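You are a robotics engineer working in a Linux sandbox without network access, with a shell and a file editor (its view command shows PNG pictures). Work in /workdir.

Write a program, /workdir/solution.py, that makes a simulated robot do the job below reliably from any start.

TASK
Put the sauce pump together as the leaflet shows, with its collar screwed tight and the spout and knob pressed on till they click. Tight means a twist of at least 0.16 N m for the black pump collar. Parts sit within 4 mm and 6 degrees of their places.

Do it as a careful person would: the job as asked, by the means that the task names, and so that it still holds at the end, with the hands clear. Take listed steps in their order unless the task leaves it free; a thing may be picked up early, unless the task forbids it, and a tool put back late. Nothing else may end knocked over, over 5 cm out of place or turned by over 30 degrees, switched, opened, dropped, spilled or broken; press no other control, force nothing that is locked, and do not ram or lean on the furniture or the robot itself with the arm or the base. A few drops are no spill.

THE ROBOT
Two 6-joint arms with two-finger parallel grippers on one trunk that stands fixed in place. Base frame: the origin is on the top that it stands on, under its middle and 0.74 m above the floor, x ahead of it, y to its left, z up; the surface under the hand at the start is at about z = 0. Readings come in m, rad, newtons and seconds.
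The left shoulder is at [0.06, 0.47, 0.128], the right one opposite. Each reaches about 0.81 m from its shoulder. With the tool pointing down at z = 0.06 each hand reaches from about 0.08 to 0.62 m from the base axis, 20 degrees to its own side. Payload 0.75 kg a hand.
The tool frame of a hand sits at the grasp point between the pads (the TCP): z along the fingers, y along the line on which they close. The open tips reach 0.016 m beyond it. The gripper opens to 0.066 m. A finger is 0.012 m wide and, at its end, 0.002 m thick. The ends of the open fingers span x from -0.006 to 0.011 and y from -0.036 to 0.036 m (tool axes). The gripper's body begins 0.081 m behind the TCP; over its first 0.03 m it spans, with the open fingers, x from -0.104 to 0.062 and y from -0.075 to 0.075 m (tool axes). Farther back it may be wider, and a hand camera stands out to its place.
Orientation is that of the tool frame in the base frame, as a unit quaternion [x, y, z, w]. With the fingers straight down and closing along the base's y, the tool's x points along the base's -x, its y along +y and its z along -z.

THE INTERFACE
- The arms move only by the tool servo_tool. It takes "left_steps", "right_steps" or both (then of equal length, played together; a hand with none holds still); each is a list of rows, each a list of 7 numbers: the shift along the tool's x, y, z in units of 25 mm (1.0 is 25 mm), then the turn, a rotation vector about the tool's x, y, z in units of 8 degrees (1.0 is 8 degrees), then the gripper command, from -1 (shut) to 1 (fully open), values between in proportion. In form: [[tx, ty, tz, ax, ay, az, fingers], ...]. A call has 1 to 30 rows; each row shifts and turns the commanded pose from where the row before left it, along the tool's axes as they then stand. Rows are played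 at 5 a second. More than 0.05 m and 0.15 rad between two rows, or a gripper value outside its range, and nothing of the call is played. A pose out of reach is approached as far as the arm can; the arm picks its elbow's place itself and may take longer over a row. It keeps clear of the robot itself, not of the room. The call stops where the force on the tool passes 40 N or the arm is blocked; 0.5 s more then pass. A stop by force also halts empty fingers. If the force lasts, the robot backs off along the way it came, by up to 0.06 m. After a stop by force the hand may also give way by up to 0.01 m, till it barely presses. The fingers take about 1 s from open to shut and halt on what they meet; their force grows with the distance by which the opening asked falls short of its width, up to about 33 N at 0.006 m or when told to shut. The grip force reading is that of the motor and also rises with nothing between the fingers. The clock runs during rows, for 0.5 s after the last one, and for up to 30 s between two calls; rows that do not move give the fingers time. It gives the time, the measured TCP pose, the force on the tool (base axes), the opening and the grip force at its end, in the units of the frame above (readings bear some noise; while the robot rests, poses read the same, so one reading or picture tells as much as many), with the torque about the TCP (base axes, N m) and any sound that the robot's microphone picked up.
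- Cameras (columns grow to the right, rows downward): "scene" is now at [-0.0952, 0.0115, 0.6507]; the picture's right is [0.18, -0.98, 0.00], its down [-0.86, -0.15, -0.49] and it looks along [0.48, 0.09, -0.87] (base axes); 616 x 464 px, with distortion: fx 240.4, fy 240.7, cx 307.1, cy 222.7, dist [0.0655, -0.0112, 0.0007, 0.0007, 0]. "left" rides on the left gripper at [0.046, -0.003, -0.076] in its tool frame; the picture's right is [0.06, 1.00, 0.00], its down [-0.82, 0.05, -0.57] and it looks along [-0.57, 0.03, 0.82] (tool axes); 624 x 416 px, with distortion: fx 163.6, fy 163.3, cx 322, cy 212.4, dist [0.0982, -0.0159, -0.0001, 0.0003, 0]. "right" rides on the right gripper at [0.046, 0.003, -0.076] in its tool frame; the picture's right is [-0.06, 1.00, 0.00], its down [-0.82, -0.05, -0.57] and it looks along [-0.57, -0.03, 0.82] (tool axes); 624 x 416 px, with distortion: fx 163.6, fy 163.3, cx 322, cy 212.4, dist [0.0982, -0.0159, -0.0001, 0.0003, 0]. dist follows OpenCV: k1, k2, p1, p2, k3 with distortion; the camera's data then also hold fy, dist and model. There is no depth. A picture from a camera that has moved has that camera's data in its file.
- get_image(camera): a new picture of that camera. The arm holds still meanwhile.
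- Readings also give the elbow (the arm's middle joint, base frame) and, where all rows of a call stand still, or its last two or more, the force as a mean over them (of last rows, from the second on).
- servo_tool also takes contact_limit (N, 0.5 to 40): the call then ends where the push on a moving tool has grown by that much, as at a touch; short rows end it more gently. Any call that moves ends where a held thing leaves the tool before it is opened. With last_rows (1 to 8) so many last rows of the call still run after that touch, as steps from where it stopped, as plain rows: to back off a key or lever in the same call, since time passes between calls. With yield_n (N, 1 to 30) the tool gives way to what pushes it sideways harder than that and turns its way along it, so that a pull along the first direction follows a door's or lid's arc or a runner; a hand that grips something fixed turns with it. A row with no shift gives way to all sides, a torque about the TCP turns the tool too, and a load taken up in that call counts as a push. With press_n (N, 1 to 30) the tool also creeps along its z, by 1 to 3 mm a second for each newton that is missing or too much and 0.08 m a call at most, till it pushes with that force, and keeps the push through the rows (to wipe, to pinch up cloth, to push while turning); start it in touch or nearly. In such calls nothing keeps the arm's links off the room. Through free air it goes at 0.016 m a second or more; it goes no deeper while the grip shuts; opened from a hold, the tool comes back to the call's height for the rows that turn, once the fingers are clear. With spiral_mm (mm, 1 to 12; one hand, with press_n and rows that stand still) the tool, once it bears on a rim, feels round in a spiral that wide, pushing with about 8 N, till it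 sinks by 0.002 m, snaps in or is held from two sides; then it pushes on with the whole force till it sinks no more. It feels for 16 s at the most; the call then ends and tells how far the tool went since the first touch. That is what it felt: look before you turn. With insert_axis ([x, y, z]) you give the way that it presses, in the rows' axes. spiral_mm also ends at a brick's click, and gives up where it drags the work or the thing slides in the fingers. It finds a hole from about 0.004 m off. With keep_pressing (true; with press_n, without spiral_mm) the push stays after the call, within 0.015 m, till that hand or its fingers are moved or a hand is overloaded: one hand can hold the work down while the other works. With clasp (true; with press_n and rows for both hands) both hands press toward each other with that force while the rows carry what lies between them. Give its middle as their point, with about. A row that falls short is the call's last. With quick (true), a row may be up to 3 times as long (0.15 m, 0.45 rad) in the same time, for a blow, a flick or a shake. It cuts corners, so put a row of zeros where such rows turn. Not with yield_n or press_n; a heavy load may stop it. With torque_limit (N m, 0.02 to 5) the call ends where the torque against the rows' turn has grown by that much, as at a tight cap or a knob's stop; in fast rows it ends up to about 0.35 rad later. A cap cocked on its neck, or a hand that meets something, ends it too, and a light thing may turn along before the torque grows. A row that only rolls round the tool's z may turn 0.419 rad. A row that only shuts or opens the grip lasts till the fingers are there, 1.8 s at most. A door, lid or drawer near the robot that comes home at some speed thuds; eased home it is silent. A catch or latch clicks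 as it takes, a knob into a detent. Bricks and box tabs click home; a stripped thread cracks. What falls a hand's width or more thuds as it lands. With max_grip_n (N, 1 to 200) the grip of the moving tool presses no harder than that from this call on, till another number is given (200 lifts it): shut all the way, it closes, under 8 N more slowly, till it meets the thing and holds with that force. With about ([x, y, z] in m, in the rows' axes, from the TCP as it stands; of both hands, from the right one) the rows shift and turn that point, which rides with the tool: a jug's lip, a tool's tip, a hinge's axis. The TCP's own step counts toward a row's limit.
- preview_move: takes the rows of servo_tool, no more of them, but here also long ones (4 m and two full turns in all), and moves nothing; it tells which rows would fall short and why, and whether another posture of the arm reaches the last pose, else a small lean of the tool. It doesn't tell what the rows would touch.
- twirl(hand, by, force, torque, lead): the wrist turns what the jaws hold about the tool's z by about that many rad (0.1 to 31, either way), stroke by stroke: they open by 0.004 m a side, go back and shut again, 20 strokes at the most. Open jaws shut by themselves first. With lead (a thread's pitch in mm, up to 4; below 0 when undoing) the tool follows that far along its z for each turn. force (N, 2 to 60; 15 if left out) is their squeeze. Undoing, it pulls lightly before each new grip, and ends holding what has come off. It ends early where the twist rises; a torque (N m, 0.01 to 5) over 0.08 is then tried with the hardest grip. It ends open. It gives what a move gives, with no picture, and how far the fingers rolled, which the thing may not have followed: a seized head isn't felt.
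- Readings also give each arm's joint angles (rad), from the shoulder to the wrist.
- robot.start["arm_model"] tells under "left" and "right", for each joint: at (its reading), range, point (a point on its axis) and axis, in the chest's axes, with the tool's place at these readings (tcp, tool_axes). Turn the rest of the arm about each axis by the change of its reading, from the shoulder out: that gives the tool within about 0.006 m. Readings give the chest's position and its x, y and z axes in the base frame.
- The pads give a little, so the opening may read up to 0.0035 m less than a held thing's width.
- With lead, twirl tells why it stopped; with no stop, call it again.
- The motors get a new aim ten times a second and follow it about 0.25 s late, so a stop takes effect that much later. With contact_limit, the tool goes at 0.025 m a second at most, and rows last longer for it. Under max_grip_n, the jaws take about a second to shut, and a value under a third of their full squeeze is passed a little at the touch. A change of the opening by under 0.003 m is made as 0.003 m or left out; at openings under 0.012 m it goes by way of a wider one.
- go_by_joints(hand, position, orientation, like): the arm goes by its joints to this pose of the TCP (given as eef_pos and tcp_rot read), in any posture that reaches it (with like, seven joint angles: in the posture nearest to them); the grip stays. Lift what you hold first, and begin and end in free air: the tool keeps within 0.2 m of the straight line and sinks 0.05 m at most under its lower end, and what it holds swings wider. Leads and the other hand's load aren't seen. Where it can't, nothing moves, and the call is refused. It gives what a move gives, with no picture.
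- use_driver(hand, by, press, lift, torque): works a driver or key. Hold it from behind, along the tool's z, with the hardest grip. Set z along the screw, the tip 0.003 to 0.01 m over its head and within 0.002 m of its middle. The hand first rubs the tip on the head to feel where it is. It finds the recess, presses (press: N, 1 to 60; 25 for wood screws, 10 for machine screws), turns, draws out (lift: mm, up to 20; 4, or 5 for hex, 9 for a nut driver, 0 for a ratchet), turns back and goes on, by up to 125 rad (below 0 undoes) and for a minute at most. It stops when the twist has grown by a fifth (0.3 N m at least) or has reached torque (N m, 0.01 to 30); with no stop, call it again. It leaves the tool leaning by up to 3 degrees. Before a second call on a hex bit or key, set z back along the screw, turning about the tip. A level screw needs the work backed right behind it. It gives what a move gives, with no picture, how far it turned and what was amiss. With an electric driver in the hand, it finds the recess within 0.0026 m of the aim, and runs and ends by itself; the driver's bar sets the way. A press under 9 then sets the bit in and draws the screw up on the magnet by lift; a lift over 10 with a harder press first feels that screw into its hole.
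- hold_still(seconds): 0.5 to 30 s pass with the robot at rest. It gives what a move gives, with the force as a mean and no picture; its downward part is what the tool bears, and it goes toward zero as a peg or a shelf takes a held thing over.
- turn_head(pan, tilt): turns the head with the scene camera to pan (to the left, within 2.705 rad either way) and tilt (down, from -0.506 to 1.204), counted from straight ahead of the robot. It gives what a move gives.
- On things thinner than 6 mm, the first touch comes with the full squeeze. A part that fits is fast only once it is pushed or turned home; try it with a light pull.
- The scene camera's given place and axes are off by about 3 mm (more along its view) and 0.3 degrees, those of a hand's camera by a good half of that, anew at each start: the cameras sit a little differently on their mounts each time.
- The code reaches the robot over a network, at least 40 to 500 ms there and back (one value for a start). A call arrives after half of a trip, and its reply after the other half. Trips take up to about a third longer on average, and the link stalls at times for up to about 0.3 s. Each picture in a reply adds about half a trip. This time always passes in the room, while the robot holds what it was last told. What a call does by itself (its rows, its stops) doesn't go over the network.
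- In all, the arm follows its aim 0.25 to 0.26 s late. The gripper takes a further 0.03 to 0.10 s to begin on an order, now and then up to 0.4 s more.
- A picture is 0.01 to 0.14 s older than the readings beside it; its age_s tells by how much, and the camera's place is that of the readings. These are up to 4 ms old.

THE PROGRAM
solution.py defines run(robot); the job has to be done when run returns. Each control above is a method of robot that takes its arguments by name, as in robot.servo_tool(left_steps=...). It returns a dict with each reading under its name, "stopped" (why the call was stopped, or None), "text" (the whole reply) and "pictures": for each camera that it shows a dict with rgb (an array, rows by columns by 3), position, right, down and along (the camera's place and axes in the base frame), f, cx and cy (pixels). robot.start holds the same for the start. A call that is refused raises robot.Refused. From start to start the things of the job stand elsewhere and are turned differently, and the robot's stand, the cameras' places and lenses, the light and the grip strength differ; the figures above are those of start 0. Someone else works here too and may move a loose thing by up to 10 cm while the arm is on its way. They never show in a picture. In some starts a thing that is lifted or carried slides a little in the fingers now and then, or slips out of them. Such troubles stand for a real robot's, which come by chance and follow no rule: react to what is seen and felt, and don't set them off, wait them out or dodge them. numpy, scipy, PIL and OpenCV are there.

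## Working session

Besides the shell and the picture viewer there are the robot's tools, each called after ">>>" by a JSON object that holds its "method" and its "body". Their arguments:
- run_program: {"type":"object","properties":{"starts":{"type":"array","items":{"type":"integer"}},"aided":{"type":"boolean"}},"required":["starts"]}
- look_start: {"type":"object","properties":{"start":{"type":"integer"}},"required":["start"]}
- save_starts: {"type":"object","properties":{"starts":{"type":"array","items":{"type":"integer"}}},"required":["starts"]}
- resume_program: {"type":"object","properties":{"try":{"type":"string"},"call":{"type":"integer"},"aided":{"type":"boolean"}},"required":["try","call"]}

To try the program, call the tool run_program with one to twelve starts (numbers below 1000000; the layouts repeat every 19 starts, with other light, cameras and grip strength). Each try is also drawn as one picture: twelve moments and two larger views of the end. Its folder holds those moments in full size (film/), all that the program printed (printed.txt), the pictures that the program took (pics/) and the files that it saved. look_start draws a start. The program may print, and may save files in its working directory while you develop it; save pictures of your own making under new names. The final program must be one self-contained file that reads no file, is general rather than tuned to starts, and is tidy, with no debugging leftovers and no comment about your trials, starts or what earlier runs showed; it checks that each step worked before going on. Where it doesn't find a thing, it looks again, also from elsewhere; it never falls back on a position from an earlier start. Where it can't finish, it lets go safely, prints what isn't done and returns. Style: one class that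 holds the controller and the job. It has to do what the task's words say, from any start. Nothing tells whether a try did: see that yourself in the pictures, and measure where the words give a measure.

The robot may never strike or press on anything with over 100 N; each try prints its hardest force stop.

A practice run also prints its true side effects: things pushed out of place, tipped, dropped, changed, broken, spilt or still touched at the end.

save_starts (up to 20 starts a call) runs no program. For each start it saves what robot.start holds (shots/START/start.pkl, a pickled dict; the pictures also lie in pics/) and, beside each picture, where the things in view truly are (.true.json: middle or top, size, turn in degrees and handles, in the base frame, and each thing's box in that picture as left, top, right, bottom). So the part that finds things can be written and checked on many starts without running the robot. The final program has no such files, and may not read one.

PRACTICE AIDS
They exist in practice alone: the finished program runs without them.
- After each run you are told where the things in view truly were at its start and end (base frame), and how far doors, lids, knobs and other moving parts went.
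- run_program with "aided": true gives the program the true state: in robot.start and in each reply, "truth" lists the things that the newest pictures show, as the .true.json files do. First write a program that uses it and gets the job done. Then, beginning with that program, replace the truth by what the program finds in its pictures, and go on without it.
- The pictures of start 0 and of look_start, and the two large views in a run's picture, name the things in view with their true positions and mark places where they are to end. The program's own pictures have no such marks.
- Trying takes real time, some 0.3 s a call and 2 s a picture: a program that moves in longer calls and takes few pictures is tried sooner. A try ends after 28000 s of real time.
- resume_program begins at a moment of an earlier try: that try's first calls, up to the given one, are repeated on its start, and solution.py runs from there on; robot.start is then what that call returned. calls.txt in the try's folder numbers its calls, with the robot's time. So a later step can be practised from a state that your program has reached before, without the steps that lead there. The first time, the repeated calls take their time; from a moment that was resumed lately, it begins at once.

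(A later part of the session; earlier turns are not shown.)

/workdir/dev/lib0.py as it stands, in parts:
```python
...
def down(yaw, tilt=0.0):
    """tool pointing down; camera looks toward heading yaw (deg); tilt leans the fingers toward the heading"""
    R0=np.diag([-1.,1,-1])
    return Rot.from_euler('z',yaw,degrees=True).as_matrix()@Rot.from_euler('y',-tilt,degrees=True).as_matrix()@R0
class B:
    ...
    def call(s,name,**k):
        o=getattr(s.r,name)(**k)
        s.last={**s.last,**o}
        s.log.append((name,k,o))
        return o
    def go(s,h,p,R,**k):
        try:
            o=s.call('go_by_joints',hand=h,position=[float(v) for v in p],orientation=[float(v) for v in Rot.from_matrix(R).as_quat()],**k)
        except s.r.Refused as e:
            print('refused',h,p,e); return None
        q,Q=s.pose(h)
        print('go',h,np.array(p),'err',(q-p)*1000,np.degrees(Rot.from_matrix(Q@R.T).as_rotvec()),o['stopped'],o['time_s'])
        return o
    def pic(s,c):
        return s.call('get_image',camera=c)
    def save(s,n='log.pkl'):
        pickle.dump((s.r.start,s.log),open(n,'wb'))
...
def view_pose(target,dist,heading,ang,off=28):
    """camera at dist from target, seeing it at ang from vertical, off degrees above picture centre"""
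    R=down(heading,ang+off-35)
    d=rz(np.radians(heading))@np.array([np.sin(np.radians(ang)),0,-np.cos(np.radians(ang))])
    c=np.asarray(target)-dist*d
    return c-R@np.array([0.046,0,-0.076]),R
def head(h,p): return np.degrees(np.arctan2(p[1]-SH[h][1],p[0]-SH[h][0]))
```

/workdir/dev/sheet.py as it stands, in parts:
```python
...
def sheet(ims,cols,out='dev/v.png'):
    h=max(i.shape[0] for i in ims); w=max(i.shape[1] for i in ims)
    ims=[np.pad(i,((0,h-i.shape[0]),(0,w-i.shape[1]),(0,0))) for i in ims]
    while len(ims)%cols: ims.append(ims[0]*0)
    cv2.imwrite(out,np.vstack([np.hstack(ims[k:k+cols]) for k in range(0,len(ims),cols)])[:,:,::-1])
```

View /workdir/dev/v.png

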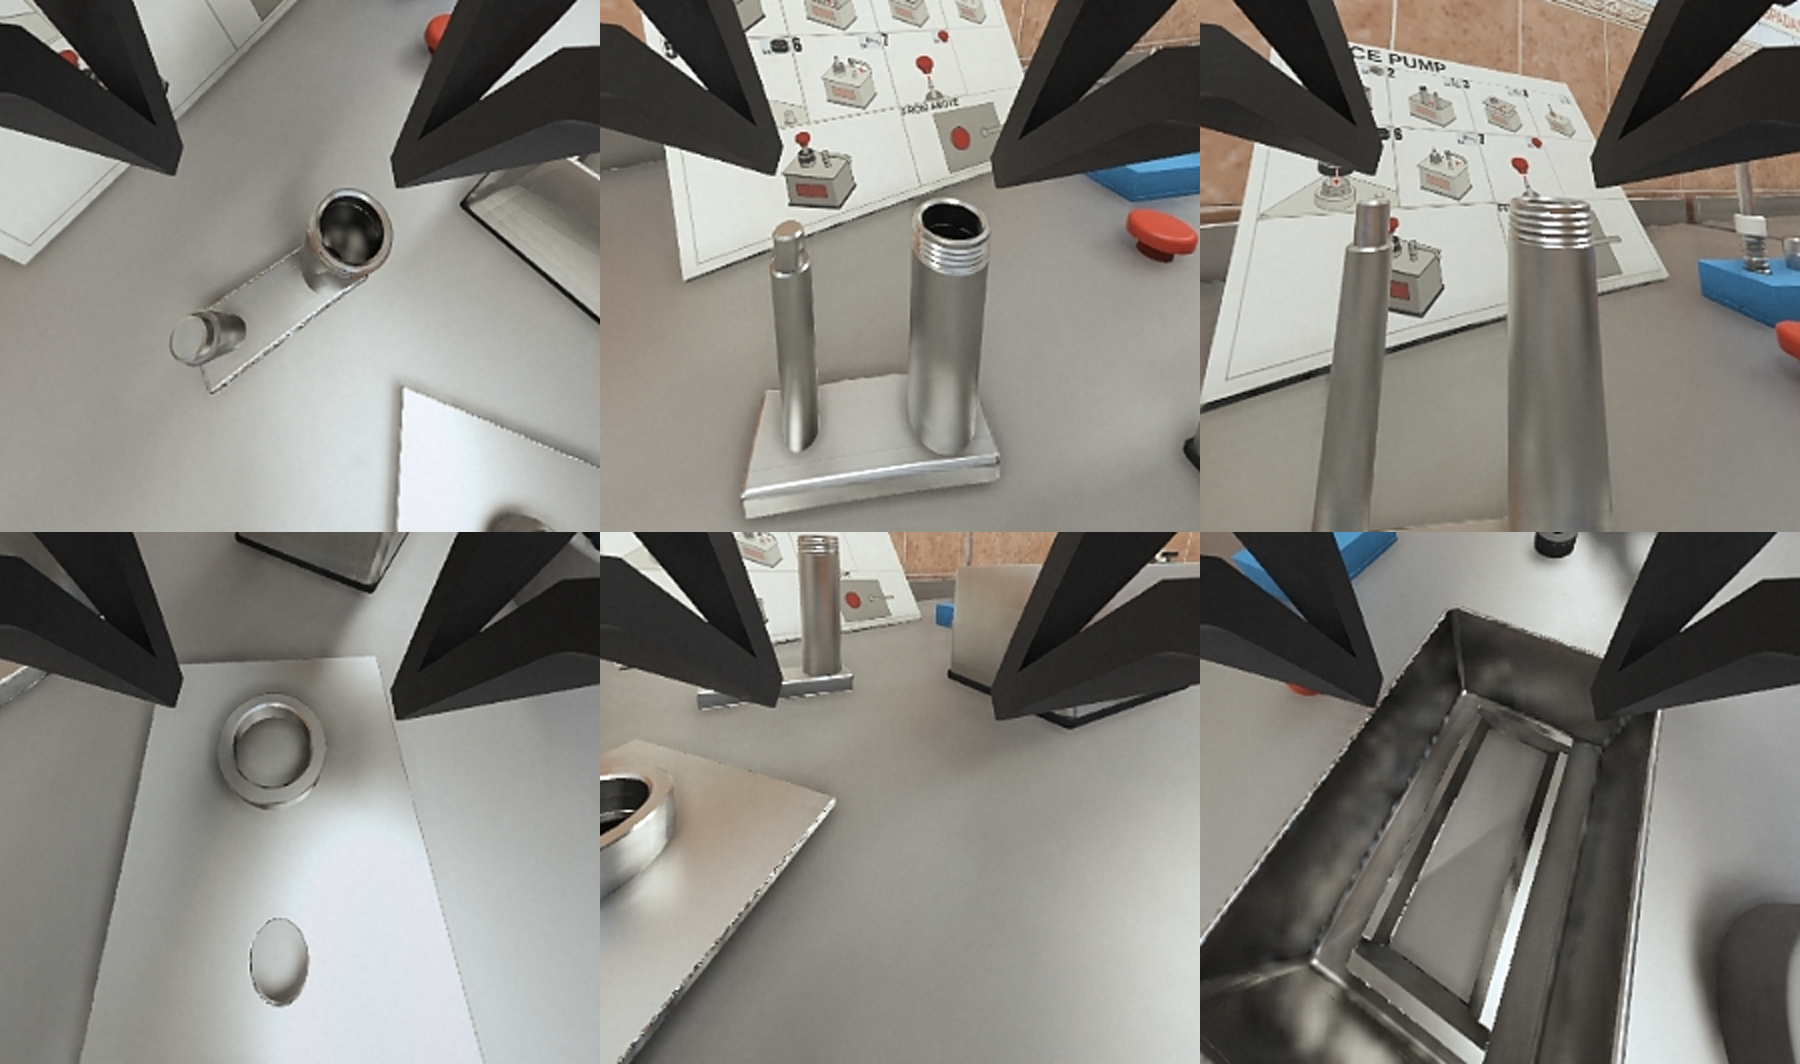

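View /workdir/dev/v2.png

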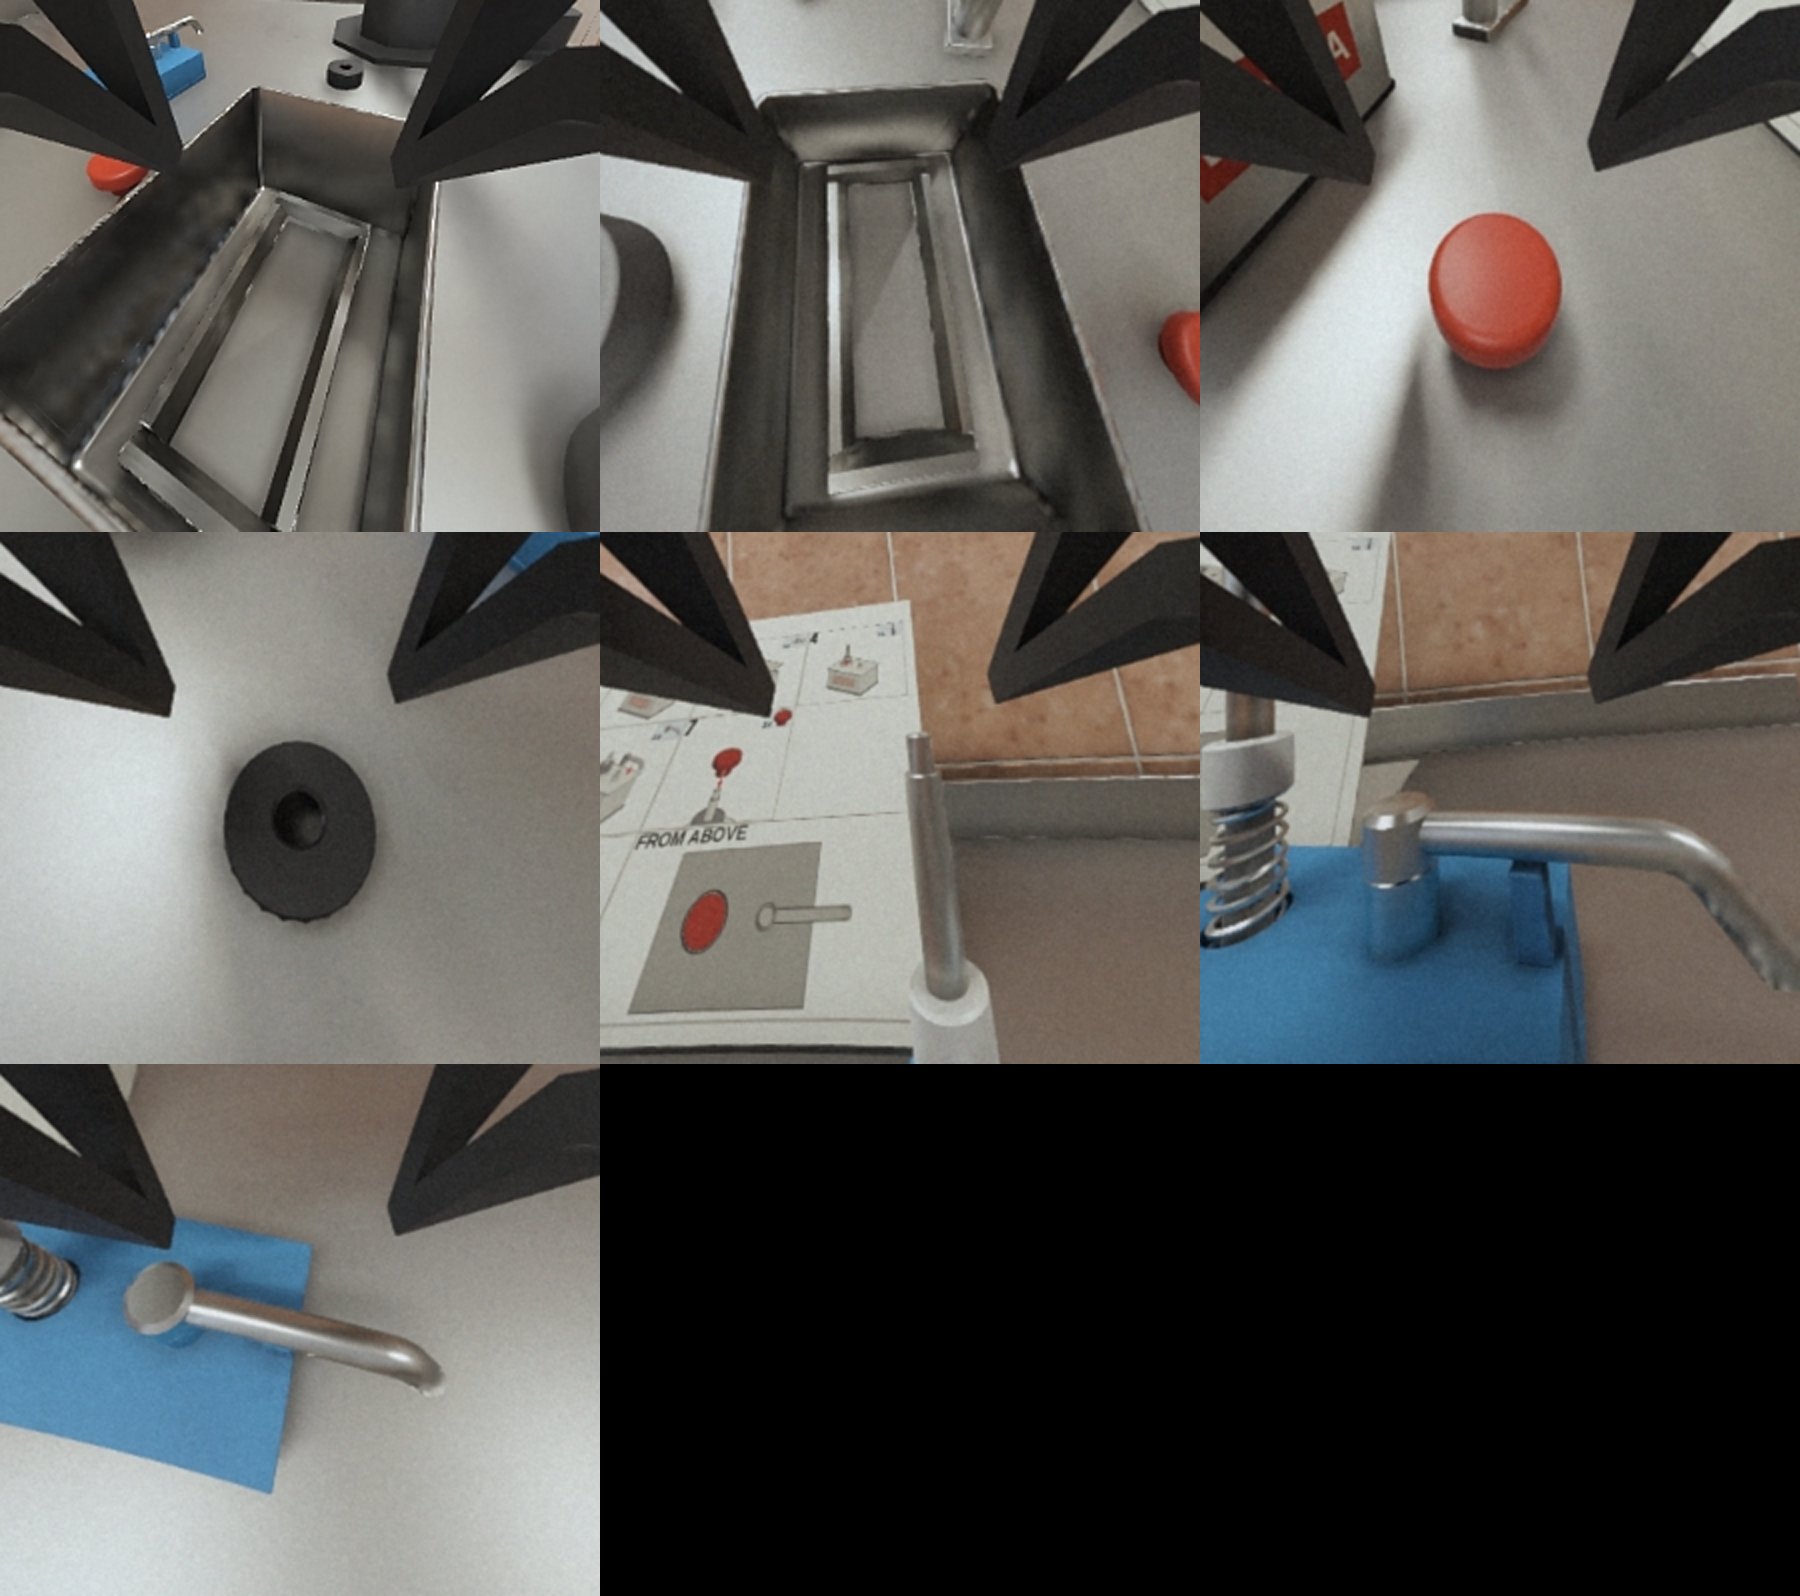

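```bash
cd /workdir; cat > dev/vis.py <<'E'
"""dev version of the edge model tools"""
import numpy as np, cv2, pickle, json
from scipy.spatial.transform import Rotation as Rot
from scipy.ndimage import map_coordinates
np.set_printoptions(precision=4, suppress=True, linewidth=200)
def frame(p=(0,0,0),R=None):
    T=np.eye(4); T[:3,3]=p
    if R is not None: T[:3,:3]=R
    return T
def twist(v): return frame(v[:3],cv2.Rodrigues(np.asarray(v[3:6],float))[0])
def untwist(T): return np.r_[T[:3,3],Rot.from_matrix(T[:3,:3]).as_rotvec()]
def inv(T): return frame(-T[:3,:3].T@T[:3,3],T[:3,:3].T)
def app(T,P): return P@T[:3,:3].T+T[:3,3]
def planar(x,y,yaw,z=0): return twist([x,y,z,0,0,yaw])
class View:
    def __init__(s,d):
        s.rgb=d['rgb']; s.f=np.array([d['f'],d['fy']]); s.c=np.array([d['cx'],d['cy']]); s.k=np.array(d['dist'])
        U,_,V=np.linalg.svd(np.c_[d['right'],d['down'],d['along']])
        s.T=frame(d['position'],U@V)
        s.img=np.sqrt(s.rgb.astype(np.float32)+6)*16
    def pix(s,P):
        z=np.maximum(P[...,2],1e-3); x=np.clip(P[...,0]/z,-2.3,2.3); y=np.clip(P[...,1]/z,-2.3,2.3); r=np.minimum(x*x+y*y,5.3); k=s.k
        g=1+k[0]*r+k[1]*r*r
        return np.stack([x*g+2*k[2]*x*y+k[3]*(r+2*x*x),y*g+k[2]*(r+2*y*y)+2*k[3]*x*y],-1)*s.f+s.c
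    def ray(s,uv):
        K=np.array([[s.f[0],0,s.c[0]],[0,s.f[1],s.c[1]],[0,0,1]])
        n=cv2.undistortPoints(np.asarray(uv,float).reshape(-1,1,2),K,s.k).reshape(-1,2)
        return np.c_[n,np.ones(len(n))]
class Shape:
    def __init__(s): s.lines=[]; s.rings=[]; s.tubes=[]; s.boxes=[]; s.cyls=[]
    def line(s,a,b,tag=''): s.lines.append((np.array(a,float),np.array(b,float),tag))
    def rect(s,hx,hy,z,tag='',c=(0,0),cut=0.003):
        for g in(-1,1):
            s.line((c[0]-hx+cut,c[1]+g*hy,z),(c[0]+hx-cut,c[1]+g*hy,z),tag); s.line((c[0]+g*hx,c[1]-hy+cut,z),(c[0]+g*hx,c[1]+hy-cut,z),tag)
    def posts(s,hx,hy,z0,z1,tag=''):
        for a in(-1,1):
            for b in(-1,1): s.line((a*hx,b*hy,z0),(a*hx,b*hy,z1),tag)
    def ring(s,x,z,r,tag=''): s.rings.append((np.array([x,0,z]),r,tag))
    def tube(s,a,b,r,tag=''): s.tubes.append((np.array(a,float),np.array(b,float),r,tag))
    def box(s,lo,hi): s.boxes.append((np.array(lo,float),np.array(hi,float)))
    def cyl(s,x,z0,z1,r,ri=0): s.cyls.append((x,z0,z1,r,ri))
    def post(s,x,z0,z1,r,tag=''):
        s.tube((x,0,z0),(x,0,z1),r,tag); s.cyl(x,z0,z1,r)
    def samples(s,eye,n=12):
        P=[];D=[];G=[]; t=(np.arange(n)+.5)/n
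        def seg(a,b,tag):
            P.append(a+t[:,None]*(b-a)); D.append(np.tile((b-a)/n,(n,1))); G.extend([tag]*n)
        for a,b,tag in s.lines: seg(a,b,tag)
        for c,r,tag in s.rings:
            a=(np.arange(3*n)+.5)/(3*n)*2*np.pi
            P.append(c+r*np.c_[np.cos(a),np.sin(a),0*a]); D.append(r*2*np.pi/(3*n)*np.c_[-np.sin(a),np.cos(a),0*a]); G.extend([tag]*3*n)
        for a,b,r,tag in s.tubes:
            u=(b-a)/np.linalg.norm(b-a); e=eye-a; e=e-u*(e@u); d=max(np.linalg.norm(e),r*1.001); e=e/np.linalg.norm(e); w=np.cross(u,e)
            for g in(-1,1):
                o=r*(e*r/d+g*w*np.sqrt(1-(r/d)**2)); seg(a+o,b+o,tag)
        return np.vstack(P),np.vstack(D),np.array(G)
    def hides(s,P,eye,m=0.0004):
        d=eye-P; d=np.where(np.abs(d)<1e-9,1e-9,d); hid=np.zeros(len(P),bool)
        for lo,hi in s.boxes:
            a=(lo+m-P)/d; b=(hi-m-P)/d
            hid|=np.maximum(np.minimum(a,b).max(1),0)<np.minimum(np.maximum(a,b).min(1),1)
        for x,z0,z1,r,ri in s.cyls:
            a=(z0+m-P[:,2])/d[:,2]; b=(z1-m-P[:,2])/d[:,2]
            t0=np.maximum(np.minimum(a,b),0); t1=np.minimum(np.maximum(a,b),1)
            q=P[:,:2]-[x,0]; e=d[:,:2]
            t=np.clip(-(q*e).sum(1)/(e*e).sum(1),t0,t1)
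            rad=lambda t: np.linalg.norm(q+t[:,None]*e,axis=1)
            hid|=(t0<t1)&(rad(t)<r-m)&(np.maximum(rad(t0),rad(t1))>ri+m)
        return hid
DIM=dict(w_hx=.075,w_hy=.0525,w_top=.095,w_t=.002,w_fx=.077,w_fy=.0545,w_fz=.004,
 b_hx=.052,b_hy=.018,b_fz=.010,b_x=-.028,b_r=.015,b_ri=.012,b_top=.114,b_th=.100,r_x=.036,r_r=.007,r_sh=.102,r_top=.114,r_rs=.0055,
 l_hx=.078,l_hy=.0555,l_z0=.008,l_z=.010,l_bx=-.028,l_br=.022,l_bi=.0165,l_top=.024,l_sx=.036,l_sr=.009,
 h_hx=.06,h_hy=.035,h_z=.03,
 p_rr=.005,p_rs=.0035,p_sh=.134,p_top=.144,p_r=.011,p_z0=.052,p_z1=.068,
 c_r=.021,c_ri=.0065,c_top=.02,k_r=.02,k_z0=.018,k_z1=.026,k_hr=.009,
 s_r=.0095,s_z0=.039,s_z1=.065,s_tr=.0045,s_tz=.058,s_len=.06)
def shapes(d):
    d=type('D',(),d); S={}
    s=S['well']=Shape()
    s.rect(d.w_hx,d.w_hy,d.w_top,'w_rim'); s.rect(d.w_fx,d.w_fy,0,'w_foot'); s.posts(d.w_hx,d.w_hy,.01,.09,'w_post')
    for g in(-1,1):
        s.box(np.minimum([g*d.w_hx,-d.w_hy,0],[g*(d.w_hx-d.w_t),-d.w_hy,0]),np.maximum([g*d.w_hx,d.w_hy,d.w_top],[g*(d.w_hx-d.w_t),d.w_hy,d.w_top]))
        s.box(np.minimum([-d.w_hx,g*d.w_hy,0],[-d.w_hx,g*(d.w_hy-d.w_t),0]),np.maximum([d.w_hx,g*d.w_hy,d.w_top],[d.w_hx,g*(d.w_hy-d.w_t),d.w_top]))
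    s.box([-d.w_fx,-d.w_fy,0],[d.w_fx,d.w_fy,d.w_fz])
    s=S['body']=Shape()
    s.rect(d.b_hx,d.b_hy,d.b_fz,'b_foot'); s.rect(d.b_hx,d.b_hy,0,'b_sole'); s.box([-d.b_hx,-d.b_hy,0],[d.b_hx,d.b_hy,d.b_fz])
    s.post(d.b_x,d.b_fz,d.b_th,d.b_r,'b_barrel'); s.cyl(d.b_x,d.b_th,d.b_top,d.b_r-.001); s.ring(d.b_x,d.b_top,d.b_ri,'b_mouth')
    s.post(d.r_x,d.b_fz,d.r_sh,d.r_r,'r_riser'); s.post(d.r_x,d.r_sh,d.r_top,d.r_rs,'r_stub'); s.ring(d.r_x,d.r_top,d.r_rs,'r_top')
    s=S['lid']=Shape()
    s.rect(d.l_hx,d.l_hy,d.l_z,'l_edge'); s.box([-d.l_hx,-d.l_hy,d.l_z0],[d.l_hx,d.l_hy,d.l_z])
    s.ring(d.l_bx,d.l_top,d.l_br,'l_out'); s.ring(d.l_bx,d.l_top,d.l_bi,'l_in'); s.ring(d.l_bx,d.l_z,d.l_br,'l_base'); s.cyl(d.l_bx,d.l_z,d.l_top,d.l_br); s.ring(d.l_sx,d.l_z,d.l_sr,'l_hole')
    s=S['holder']=Shape()
    s.rect(d.h_hx,d.h_hy,d.h_z,'h_top'); s.rect(d.h_hx,d.h_hy,0,'h_sole'); s.posts(d.h_hx,d.h_hy,.002,d.h_z-.002,'h_post'); s.box([-d.h_hx,-d.h_hy,0],[d.h_hx,d.h_hy,d.h_z])
    s=S['plunger']=Shape()
    s.post(0,d.p_z1,d.p_sh,d.p_rr,'p_rod'); s.post(0,d.p_sh,d.p_top,d.p_rs,'p_stub'); s.ring(0,d.p_top,d.p_rs,'p_top'); s.post(0,d.p_z0,d.p_z1,d.p_r,'p_pis'); s.ring(0,d.p_z0,d.p_r,'p_lo'); s.ring(0,d.p_z1,d.p_r,'p_hi')
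    s=S['collar']=Shape()
    s.post(0,0,d.c_top,d.c_r,'c_side'); s.ring(0,0,d.c_r,'c_lo'); s.ring(0,d.c_top,d.c_r,'c_hi')
    s=S['knob']=Shape()
    s.post(0,d.k_z0,d.k_z1,d.k_r,'k_side'); s.ring(0,d.k_z0,d.k_r,'k_lo'); s.ring(0,d.k_z1,d.k_r,'k_hi'); s.post(0,0,d.k_z0,d.k_hr,'k_hub')
    s=S['spout']=Shape()
    s.post(0,d.s_z0,d.s_z1,d.s_r,'s_hub'); s.ring(0,d.s_z1,d.s_r,'s_top'); s.ring(0,d.s_z0,d.s_r,'s_lo'); s.tube((d.s_r,0,d.s_tz),(d.s_len,0,d.s_tz),d.s_tr,'s_tube')
    return S
NAMES={'steel sauce well':'well','pump body':'body','pump lid':'lid','pump plunger':'plunger','black pump collar':'collar','pump spout':'spout','red pump knob':'knob','pump parts holder':'holder'}
def true_poses(things):
    O={}
    for t in things:
        n=NAMES.get(t['name'])
        if n is None: continue
        T=planar(*t['centre'][:2],np.radians(t['yaw']),t['foot_top_z'][0] if n!='spout' else 0)
        if n=='spout': T=T@frame([-.0375,0,0])
        O[n]=T
    return O
def visible(S,O,Tc,name,n=12):
    eye=app(inv(O[name]),Tc[:3,3]); P,D,G=S[name].samples(eye,n); W=app(O[name],P); ok=np.ones(len(P),bool)
    for m in O:
        I=inv(O[m]); ok&=~S[m].hides(app(I,W),app(I,Tc[:3,3]))
    return P,D,G,ok
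def overlay(v,S,O,Tc,k=3,n=24,col=(0,255,0),im=None):
    if im is None: im=cv2.resize(v.rgb,None,fx=k,fy=k,interpolation=cv2.INTER_CUBIC)
    for name in O:
        P,D,G,ok=visible(S,O,Tc,name,n); C=app(inv(Tc)@O[name],P); ok&=C[:,2]>.02
        for u in v.pix(C[ok]):
            cv2.circle(im,tuple(int(a) for a in np.round(((u+.5)*k-.5)*8)),8,col,-1,cv2.LINE_AA,3)
    return im
def load(run):
    st,log=pickle.load(open(run+'/log.pkl','rb')); last=dict(st); out=[]
    for n,k,o in log:
        last={**last,**o}
        for c,p in o.get('pictures',{}).items(): out.append((c,View(p),last,k.get('tag','')))
    return st,out
E
python3 -c "
import sys; sys.path.insert(0,'dev')
from vis import *; from sheet import sheet
st,L=load('runs/004_start4'); S=shapes(DIM)
O=true_poses(st['truth'])
v=View(st['pictures']['scene'])
im=overlay(v,S,O,v.T,4,8)[560:1400,560:1900]
ims=[overlay(v,S,O,v.T,2)[::-1,::-1][300:,290:960] for c,v,l,t in [L[i] for i in (1,3,7,11)]]
sheet(ims,2,'dev/v.png'); sheet([im],1,'dev/v2.png')
"
```

```text
(no output)
```

View /workdir/dev/v.png

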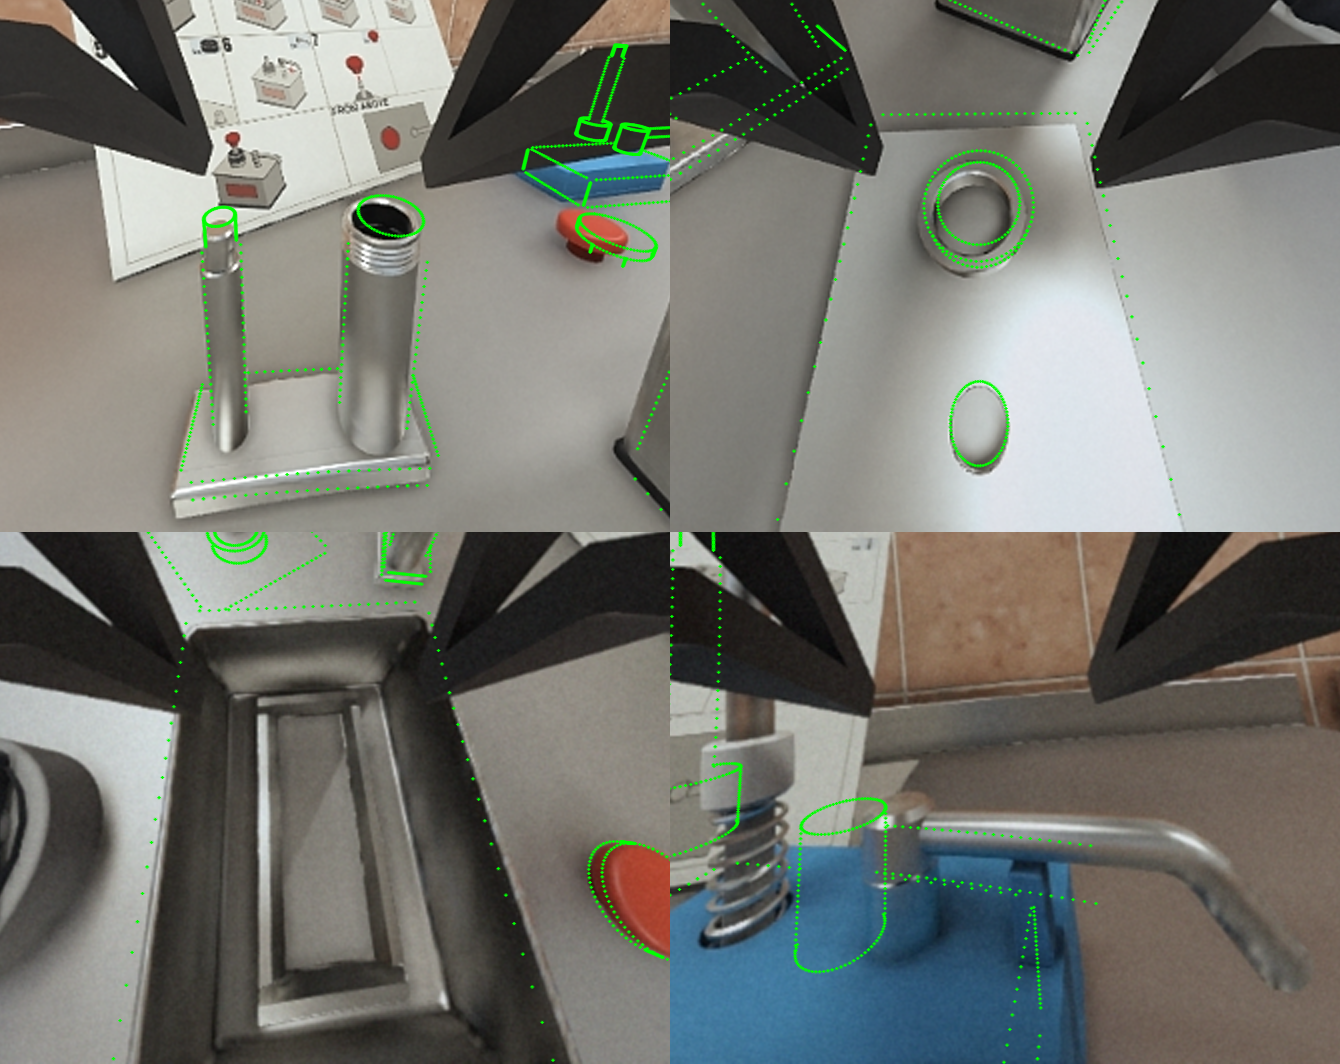

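View /workdir/dev/v2.png

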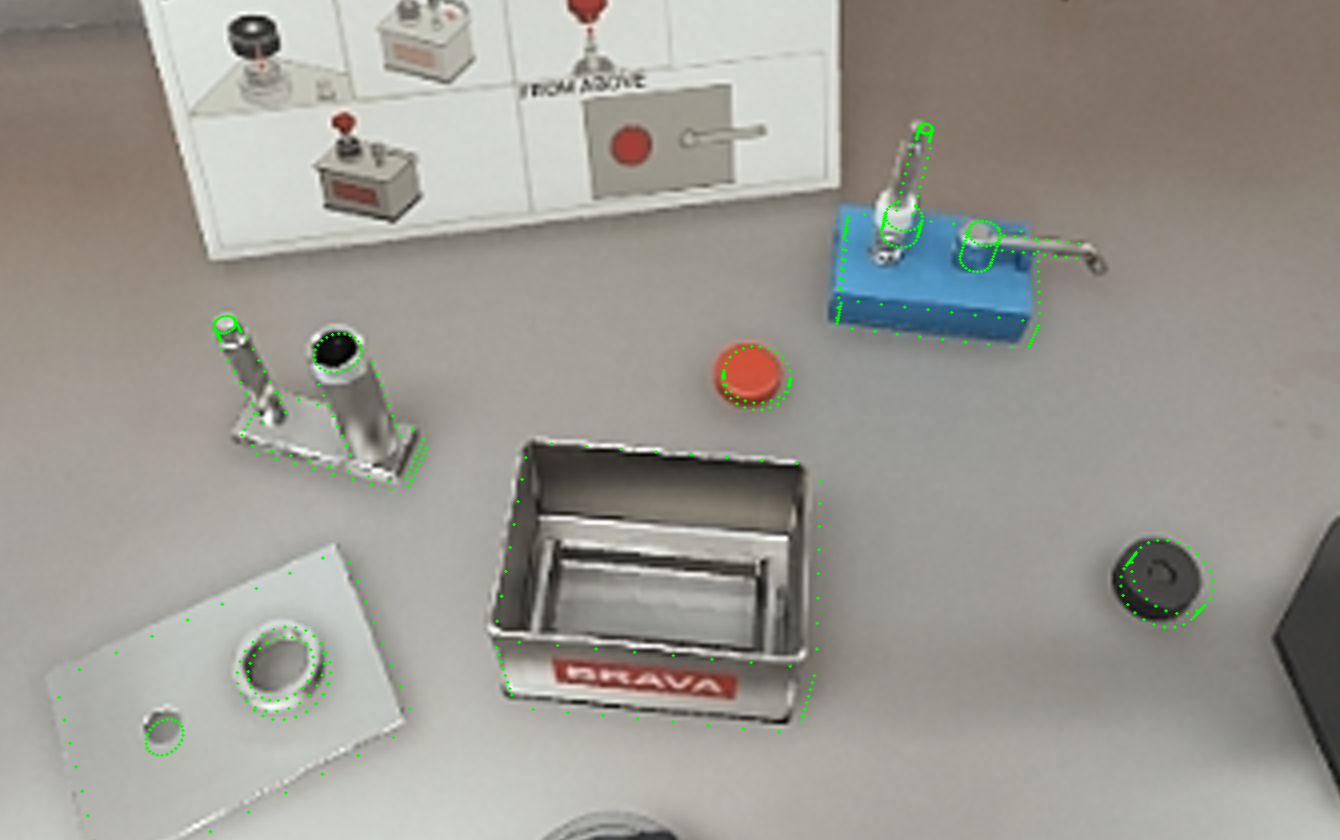

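```bash
cd /workdir; cat > dev/kin.py <<'E'
import numpy as np
from scipy.spatial.transform import Rotation as Rot
def rx(a): c,s=np.cos(a),np.sin(a); return np.array([[1,0,0],[0,c,-s],[0,s,c]])
def ry(a): c,s=np.cos(a),np.sin(a); return np.array([[c,0,s],[0,1,0],[-s,0,c]])
def rz(a): c,s=np.cos(a),np.sin(a); return np.array([[c,-s,0],[s,c,0],[0,0,1]])
SIDE={'left':1,'right':-1}
TOOL=np.array([[0,0,1],[0,1,0],[-1,0,0.]])
def fk(h,q,L=(0.128,0.06,0.3,0.3,0.2,0.0)):
    s=SIDE[h]; R=rz(-s*q[0])@ry(q[1]); p=np.array([0.06,0.47*s,L[0]])+R@[L[1],0,L[2]]
    R=R@ry(q[2]-np.pi/2); p=p+R@[L[3],0,0]
    R=R@rx(-s*q[3])@ry(q[4])@rx(-s*q[5])@TOOL
    T=np.eye(4); T[:3,:3]=R; T[:3,3]=p+R@[L[5],0,L[4]]; return T
def joints(r,h): q=np.array(r[h+'_joint angles']); return q[[0,1,3,4,5,6]]
def read(r,h):
    T=np.eye(4); T[:3,:3]=Rot.from_quat(r[h+'_tcp_rot']).as_matrix(); T[:3,3]=r[h+'_eef_pos']; return T
E
python3 -c "
import sys; sys.path.insert(0,'dev')
from vis import *; from kin import *
st,L=load('runs/004_start4')
for c,v,l,t in L:
    q=joints(l,c); T=read(l,c); e=untwist(inv(fk(c,q))@T); m=inv(T)@v.T
    print(c,q,e[:3]*1e3,np.degrees(e[3:]),m[:3,3]*1e3,np.degrees(untwist(m)[3:]))
"
```

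```text
left [ 0.958  0.305  1.395  0.     1.501 -0.002] [ 0.3698  0.3406 -0.6433] [ 0.05   -0.0729 -0.078 ] [ 46.6248  -2.991  -76.0167] [-28.2376 -26.428   83.6305]
left [ 1.176 -0.175  2.136 -0.581  0.745  1.   ] [ 0.5386  0.1817 -0.1418] [-0.0593  0.0503 -0.1364] [ 46.9953  -1.9684 -76.2797] [-28.168  -26.6351  83.7122]
left [ 1.351 -0.131  2.484 -1.751  0.749  2.257] [-0.0438  0.2417 -0.4047] [ 0.026  -0.0791  0.0096] [ 46.5978  -2.5534 -76.5852] [-28.1284 -26.4985  83.6106]
left [ 1.288  0.038  2.04   0.     1.091 -0.002] [ 0.4571 -0.238  -0.0288] [ 0.0245 -0.012  -0.1714] [ 47.3758  -2.8585 -75.5384] [-27.9132 -26.2168  83.787 ]
left [ 1.679 -0.255  2.639 -1.189  0.621  1.876] [ 0.527   0.6284 -0.1699] [-0.0751  0.0083 -0.0677] [ 46.914   -2.6399 -76.48  ] [-28.117  -26.5715  83.6797]
left [ 1.379  0.665  0.864 -0.002  1.58   0.   ] [ 0.3603 -0.6028  0.0805] [-0.038   0.0626 -0.0415] [ 46.8931  -2.7248 -76.2223] [-28.0942 -26.5279  83.6286]
left [1.379 0.305 1.524 0.002 0.953 0.   ] [ 0.3618 -0.0703 -0.5359] [-0.0129 -0.0886 -0.0934] [ 46.9888  -3.0202 -76.212 ] [-28.1423 -26.4693  83.7159]
right [ 1.347  0.527  1.124  0.     1.637 -0.002] [ 0.2428  0.0585 -0.7488] [-0.0341 -0.0604 -0.0122] [ 47.2568   3.1132 -76.7619] [-26.8474 -28.6274  90.1901]
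right [ 0.918  0.239  1.84   0.284  0.866 -0.935] [ 0.1611  0.1065 -0.6054] [ 0.1067 -0.0318 -0.0196] [ 46.8839   3.282  -76.9986] [-26.908  -28.5421  90.265 ]
right [ 1.098 -0.333  2.56   0.     0.878 -0.002] [ 0.3308  0.206  -0.2799] [-0.021  -0.0651  0.096 ] [ 47.5994   2.7574 -77.0493] [-26.7975 -28.5333  90.1454]
right [ 1.134 -0.195  2.393 -1.517  0.836  2.033] [ 0.3654 -0.6095 -0.487 ] [ 0.1458 -0.0101  0.0535] [ 46.1042   2.0149 -76.6598] [-27.0887 -28.4146  90.1284]
right [ 0.969 -0.155  2.606 -1.677  0.778  2.318] [-0.2878 -0.7518 -0.3717] [ 0.0642 -0.114   0.0937] [ 46.6499   1.5436 -76.4049] [-26.8306 -28.4507  89.9764]
right [0.499 0.117 1.927 0.017 1.145 0.454] [ 0.1846 -0.0513 -0.6203] [-0.0069 -0.1811  0.093 ] [ 46.4425   1.9827 -77.1571] [-26.8403 -28.502   90.1356]
```

```bash
cd /workdir; cat >> dev/kin.py <<'E'
LO=np.array([-3.05,-1.81,0.2,-3.05,-1.83,-3.05]); HI=np.array([3.05,1.22,3.10,3.05,2.19,3.05])
def ik(h,T):
    s=SIDE[h]; w=T[:3,3]-0.2*T[:3,2]-[0.06,0.47*s,0.128]; a=np.hypot(0.06,0.3); d=np.linalg.norm(w)
    if d>a+0.3-0.002 or d<0.05: return []
    hd=np.arctan2(w[1],w[0]); b=np.arccos((a*a+d*d-.09)/(2*a*d)); c=np.arccos((d*d-a*a-.09)/(2*a*.3))
    off=np.arctan2(.06,.3); q1=np.arctan2(np.hypot(w[0],w[1]),w[2])-b-off; q2=c+off
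    M=(rz(hd)@ry(q1+q2-np.pi/2)).T@T[:3,:3]@TOOL.T
    out=[]
    for g in(1,-1):
        q4=g*np.arccos(np.clip(M[0,0],-1,1)); q3=np.arctan2(g*M[1,0],-g*M[2,0]); q5=np.arctan2(g*M[0,1],g*M[0,2])
        q=np.array([-s*hd,q1,q2,-s*q3,q4,-s*q5])
        if np.all(q>LO) and np.all(q<HI): out.append(q)
    return out
E
python3 -c "
import sys; sys.path.insert(0,'dev')
from kin import *
q=np.array([.9,.2,1.5,.4,1.,-.7])
for h in SIDE: print(ik(h,fk(h,q)))"
cat > dev/e3.py <<'E'
def run(robot):
    b=B(robot)
    rng=np.random.default_rng(int(abs(robot.start['left_eef_pos'][0])*1e4))
    for h in ('left','right'):
        b.go(h,[0.26,0.5*SIDE[h],0.33],down(0))
    o=b.pic('scene')
    T={t['name']:t for t in o['truth']}
    names=['steel sauce well','steel sauce well','pump body','pump lid','pump parts holder']
    for h in ('left','right'):
        n=0
        for it in range(3000):
            c=np.array(T[rng.choice(names)]['centre']); c=c+np.r_[rng.normal(0,0.02,2),0]
            p,R=view_pose(c,rng.uniform(0.13,0.26),head(h,c)+rng.uniform(-75,75),rng.uniform(5,60),rng.uniform(15,35))
            M=np.eye(4); M[:3,:3]=R; M[:3,3]=p; qs=ik(h,M)
            if p[2]<0.19 or p[2]>0.27 or p[0]>0.44 or np.hypot(*p[:2])<0.15 or not qs or qs[0][4]<0.3 or abs(qs[0][3])>1.7 or qs[0][2]<0.6: continue
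            q=qs[0]
            if b.go(h,p+[0,0,0.008],R,like=[float(v) for v in np.insert(q,2,0)]):
                o=b.call('hold_still',seconds=0.5)
                o=b.pic(h); n+=1
                if n==24: break
        b.go(h,[0.26,0.5*SIDE[h],0.33],down(0))
        if h=='left':
            for g in (1,0.5,0,-0.5,-1,1):
                o=b.call('servo_tool',left_steps=[[0]*6+[g]]*5); b.pic(h); b.log[-1][1]['tag']='finger'
    b.pic('scene')
    b.save()
E
cat dev/lib0.py dev/kin.py dev/e3.py | sed "s/^        print('go',h.*$//" > solution.py
```

```text
[array([ 0.9,  0.2,  1.5,  0.4,  1. , -0.7]), array([ 0.9       ,  0.2       ,  1.5       , -2.74159265, -1.        ,
        2.44159265])]
[array([ 0.9,  0.2,  1.5,  0.4,  1. , -0.7]), array([ 0.9       ,  0.2       ,  1.5       , -2.74159265, -1.        ,
        2.44159265])]
```

>>> {"method": "run_program", "body": {"starts": [1,3,16], "aided": true}}

```text
start 1: the program ran to its end; ended at 174 s after 162 calls; force stops 0; side effects: none; picture: runs/005_start1/film.png
truly, at the start (base frame, m): steel sauce well middle [0.204, -0.043, 0.048], turned 78.0 degrees; pump body middle [0.44, 0.164, 0.057], turned 164.0 degrees; pump lid middle [0.176, 0.174, 0.012], turned 158.0 degrees; pump plunger middle [0.478, -0.255, 0.078], turned -111.0 degrees; black pump collar middle [0.226, -0.184, 0.01], turned -142.0 degrees; pump spout middle [0.447, -0.337, 0.05], turned -111.0 degrees; red pump knob middle [0.325, -0.012, 0.014], turned 33.0 degrees; pump parts holder middle [0.467, -0.283, 0.026], turned -111.0 degrees; leaflet middle [0.625, 0.028, 0.133], turned -90.0 degrees
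truly, at the end (base frame, m): steel sauce well middle [0.204, -0.043, 0.048], turned 78.0 degrees; pump body middle [0.44, 0.164, 0.057], turned 164.0 degrees; pump lid middle [0.176, 0.174, 0.012], turned 158.0 degrees; pump plunger middle [0.478, -0.255, 0.078], turned -111.0 degrees; black pump collar middle [0.226, -0.184, 0.01], turned -142.0 degrees; pump spout middle [0.447, -0.337, 0.05], turned -111.0 degrees; red pump knob middle [0.325, -0.012, 0.014], turned 33.0 degrees; pump parts holder middle [0.467, -0.283, 0.026], turned -111.0 degrees

start 3: the program crashed; ended at 9 s after 9 calls; force stops 0; side effects: none; picture: runs/005_start3/film.png
truly, at the start (base frame, m): steel sauce well middle [0.284, 0.057, 0.048], turned -83.0 degrees; pump body middle [0.404, 0.372, 0.057], turned -62.0 degrees; pump lid middle [0.208, 0.291, 0.012], turned -151.0 degrees; pump plunger middle [0.297, -0.089, 0.078], turned -106.0 degrees; black pump collar middle [0.175, 0.162, 0.01], turned -103.0 degrees; pump spout middle [0.274, -0.173, 0.05], turned -106.0 degrees; red pump knob middle [0.099, 0.052, 0.014], turned 150.0 degrees; pump parts holder middle [0.289, -0.118, 0.026], turned -106.0 degrees; leaflet middle [0.542, 0.061, 0.133], turned -84.0 degrees
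truly, at the end (base frame, m): steel sauce well middle [0.284, 0.057, 0.048], turned -83.0 degrees; pump body middle [0.404, 0.372, 0.057], turned -62.0 degrees; pump lid middle [0.208, 0.291, 0.012], turned -151.0 degrees; pump plunger middle [0.297, -0.089, 0.078], turned -106.0 degrees; black pump collar middle [0.175, 0.162, 0.01], turned -103.0 degrees; pump spout middle [0.274, -0.173, 0.05], turned -106.0 degrees; red pump knob middle [0.099, 0.052, 0.014], turned 150.0 degrees; leaflet middle [0.542, 0.061, 0.133], turned -84.0 degrees
Traceback (most recent call last):
  File "solution.py", line 82, in run
    c=np.array(T[rng.choice(names)]['centre']); c=c+np.r_[rng.normal(0,0.02,2),0]
               ~^^^^^^^^^^^^^^^^^^^
KeyError: np.str_('pump parts holder')

start 16: the program ran to its end; ended at 188 s after 162 calls; force stops 0; side effects: none; picture: runs/005_start16/film.png
truly, at the start (base frame, m): steel sauce well middle [0.266, -0.025, 0.048], turned -45.0 degrees; pump body middle [0.386, 0.163, 0.057], turned -35.0 degrees; pump lid middle [0.152, 0.198, 0.012], turned -81.0 degrees; pump plunger middle [0.361, -0.298, 0.078], turned -80.0 degrees; black pump collar middle [0.26, -0.184, 0.01], turned -35.0 degrees; pump spout middle [0.376, -0.384, 0.05], turned -80.0 degrees; red pump knob middle [0.348, -0.198, 0.014], turned -116.0 degrees; pump parts holder middle [0.366, -0.327, 0.026], turned -80.0 degrees; leaflet middle [0.575, -0.175, 0.133], turned -88.0 degrees
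truly, at the end (base frame, m): steel sauce well middle [0.266, -0.025, 0.048], turned -45.0 degrees; pump body middle [0.386, 0.163, 0.057], turned -35.0 degrees; pump lid middle [0.152, 0.198, 0.012], turned -81.0 degrees; pump plunger middle [0.361, -0.298, 0.078], turned -80.0 degrees; black pump collar middle [0.26, -0.184, 0.01], turned -35.0 degrees; pump spout middle [0.376, -0.384, 0.05], turned -80.0 degrees; red pump knob middle [0.348, -0.198, 0.014], turned -116.0 degrees; pump parts holder middle [0.366, -0.327, 0.026], turned -80.0 degrees
```

```bash
cd /workdir; python3 -c "
import sys; sys.path.insert(0,'dev')
from vis import *; from kin import *; from sheet import sheet
st,L=load('runs/005_start16')
F=[(v,l) for c,v,l,t in L if t=='finger']
print([l['left_gripper_width'] for v,l in F])
ims=[]
for v,l in [F[i] for i in (0,2,4)]:
    im=(255*(v.rgb/255.)**0.6).astype(np.uint8)[130:]; im=cv2.resize(im,None,fx=2,fy=2,interpolation=cv2.INTER_CUBIC)
    ims.append(im)
sheet(ims,1)
v=F[0][0]; print(v.f,v.c,v.k, inv(read(F[0][1],'left'))@v.T)
"
```

```text
[0.066, 0.0499, 0.033, 0.0169, 0.0, 0.066]
[163.6 163.3] [322.  212.4] [ 0.0982 -0.0159 -0.0001  0.0003  0.    ] [[ 0.0612 -0.8178 -0.5722  0.0458]
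 [ 0.9981  0.0499  0.0354 -0.0027]
 [-0.0004 -0.5733  0.8194 -0.0764]
 [ 0.      0.      0.      1.    ]]
```

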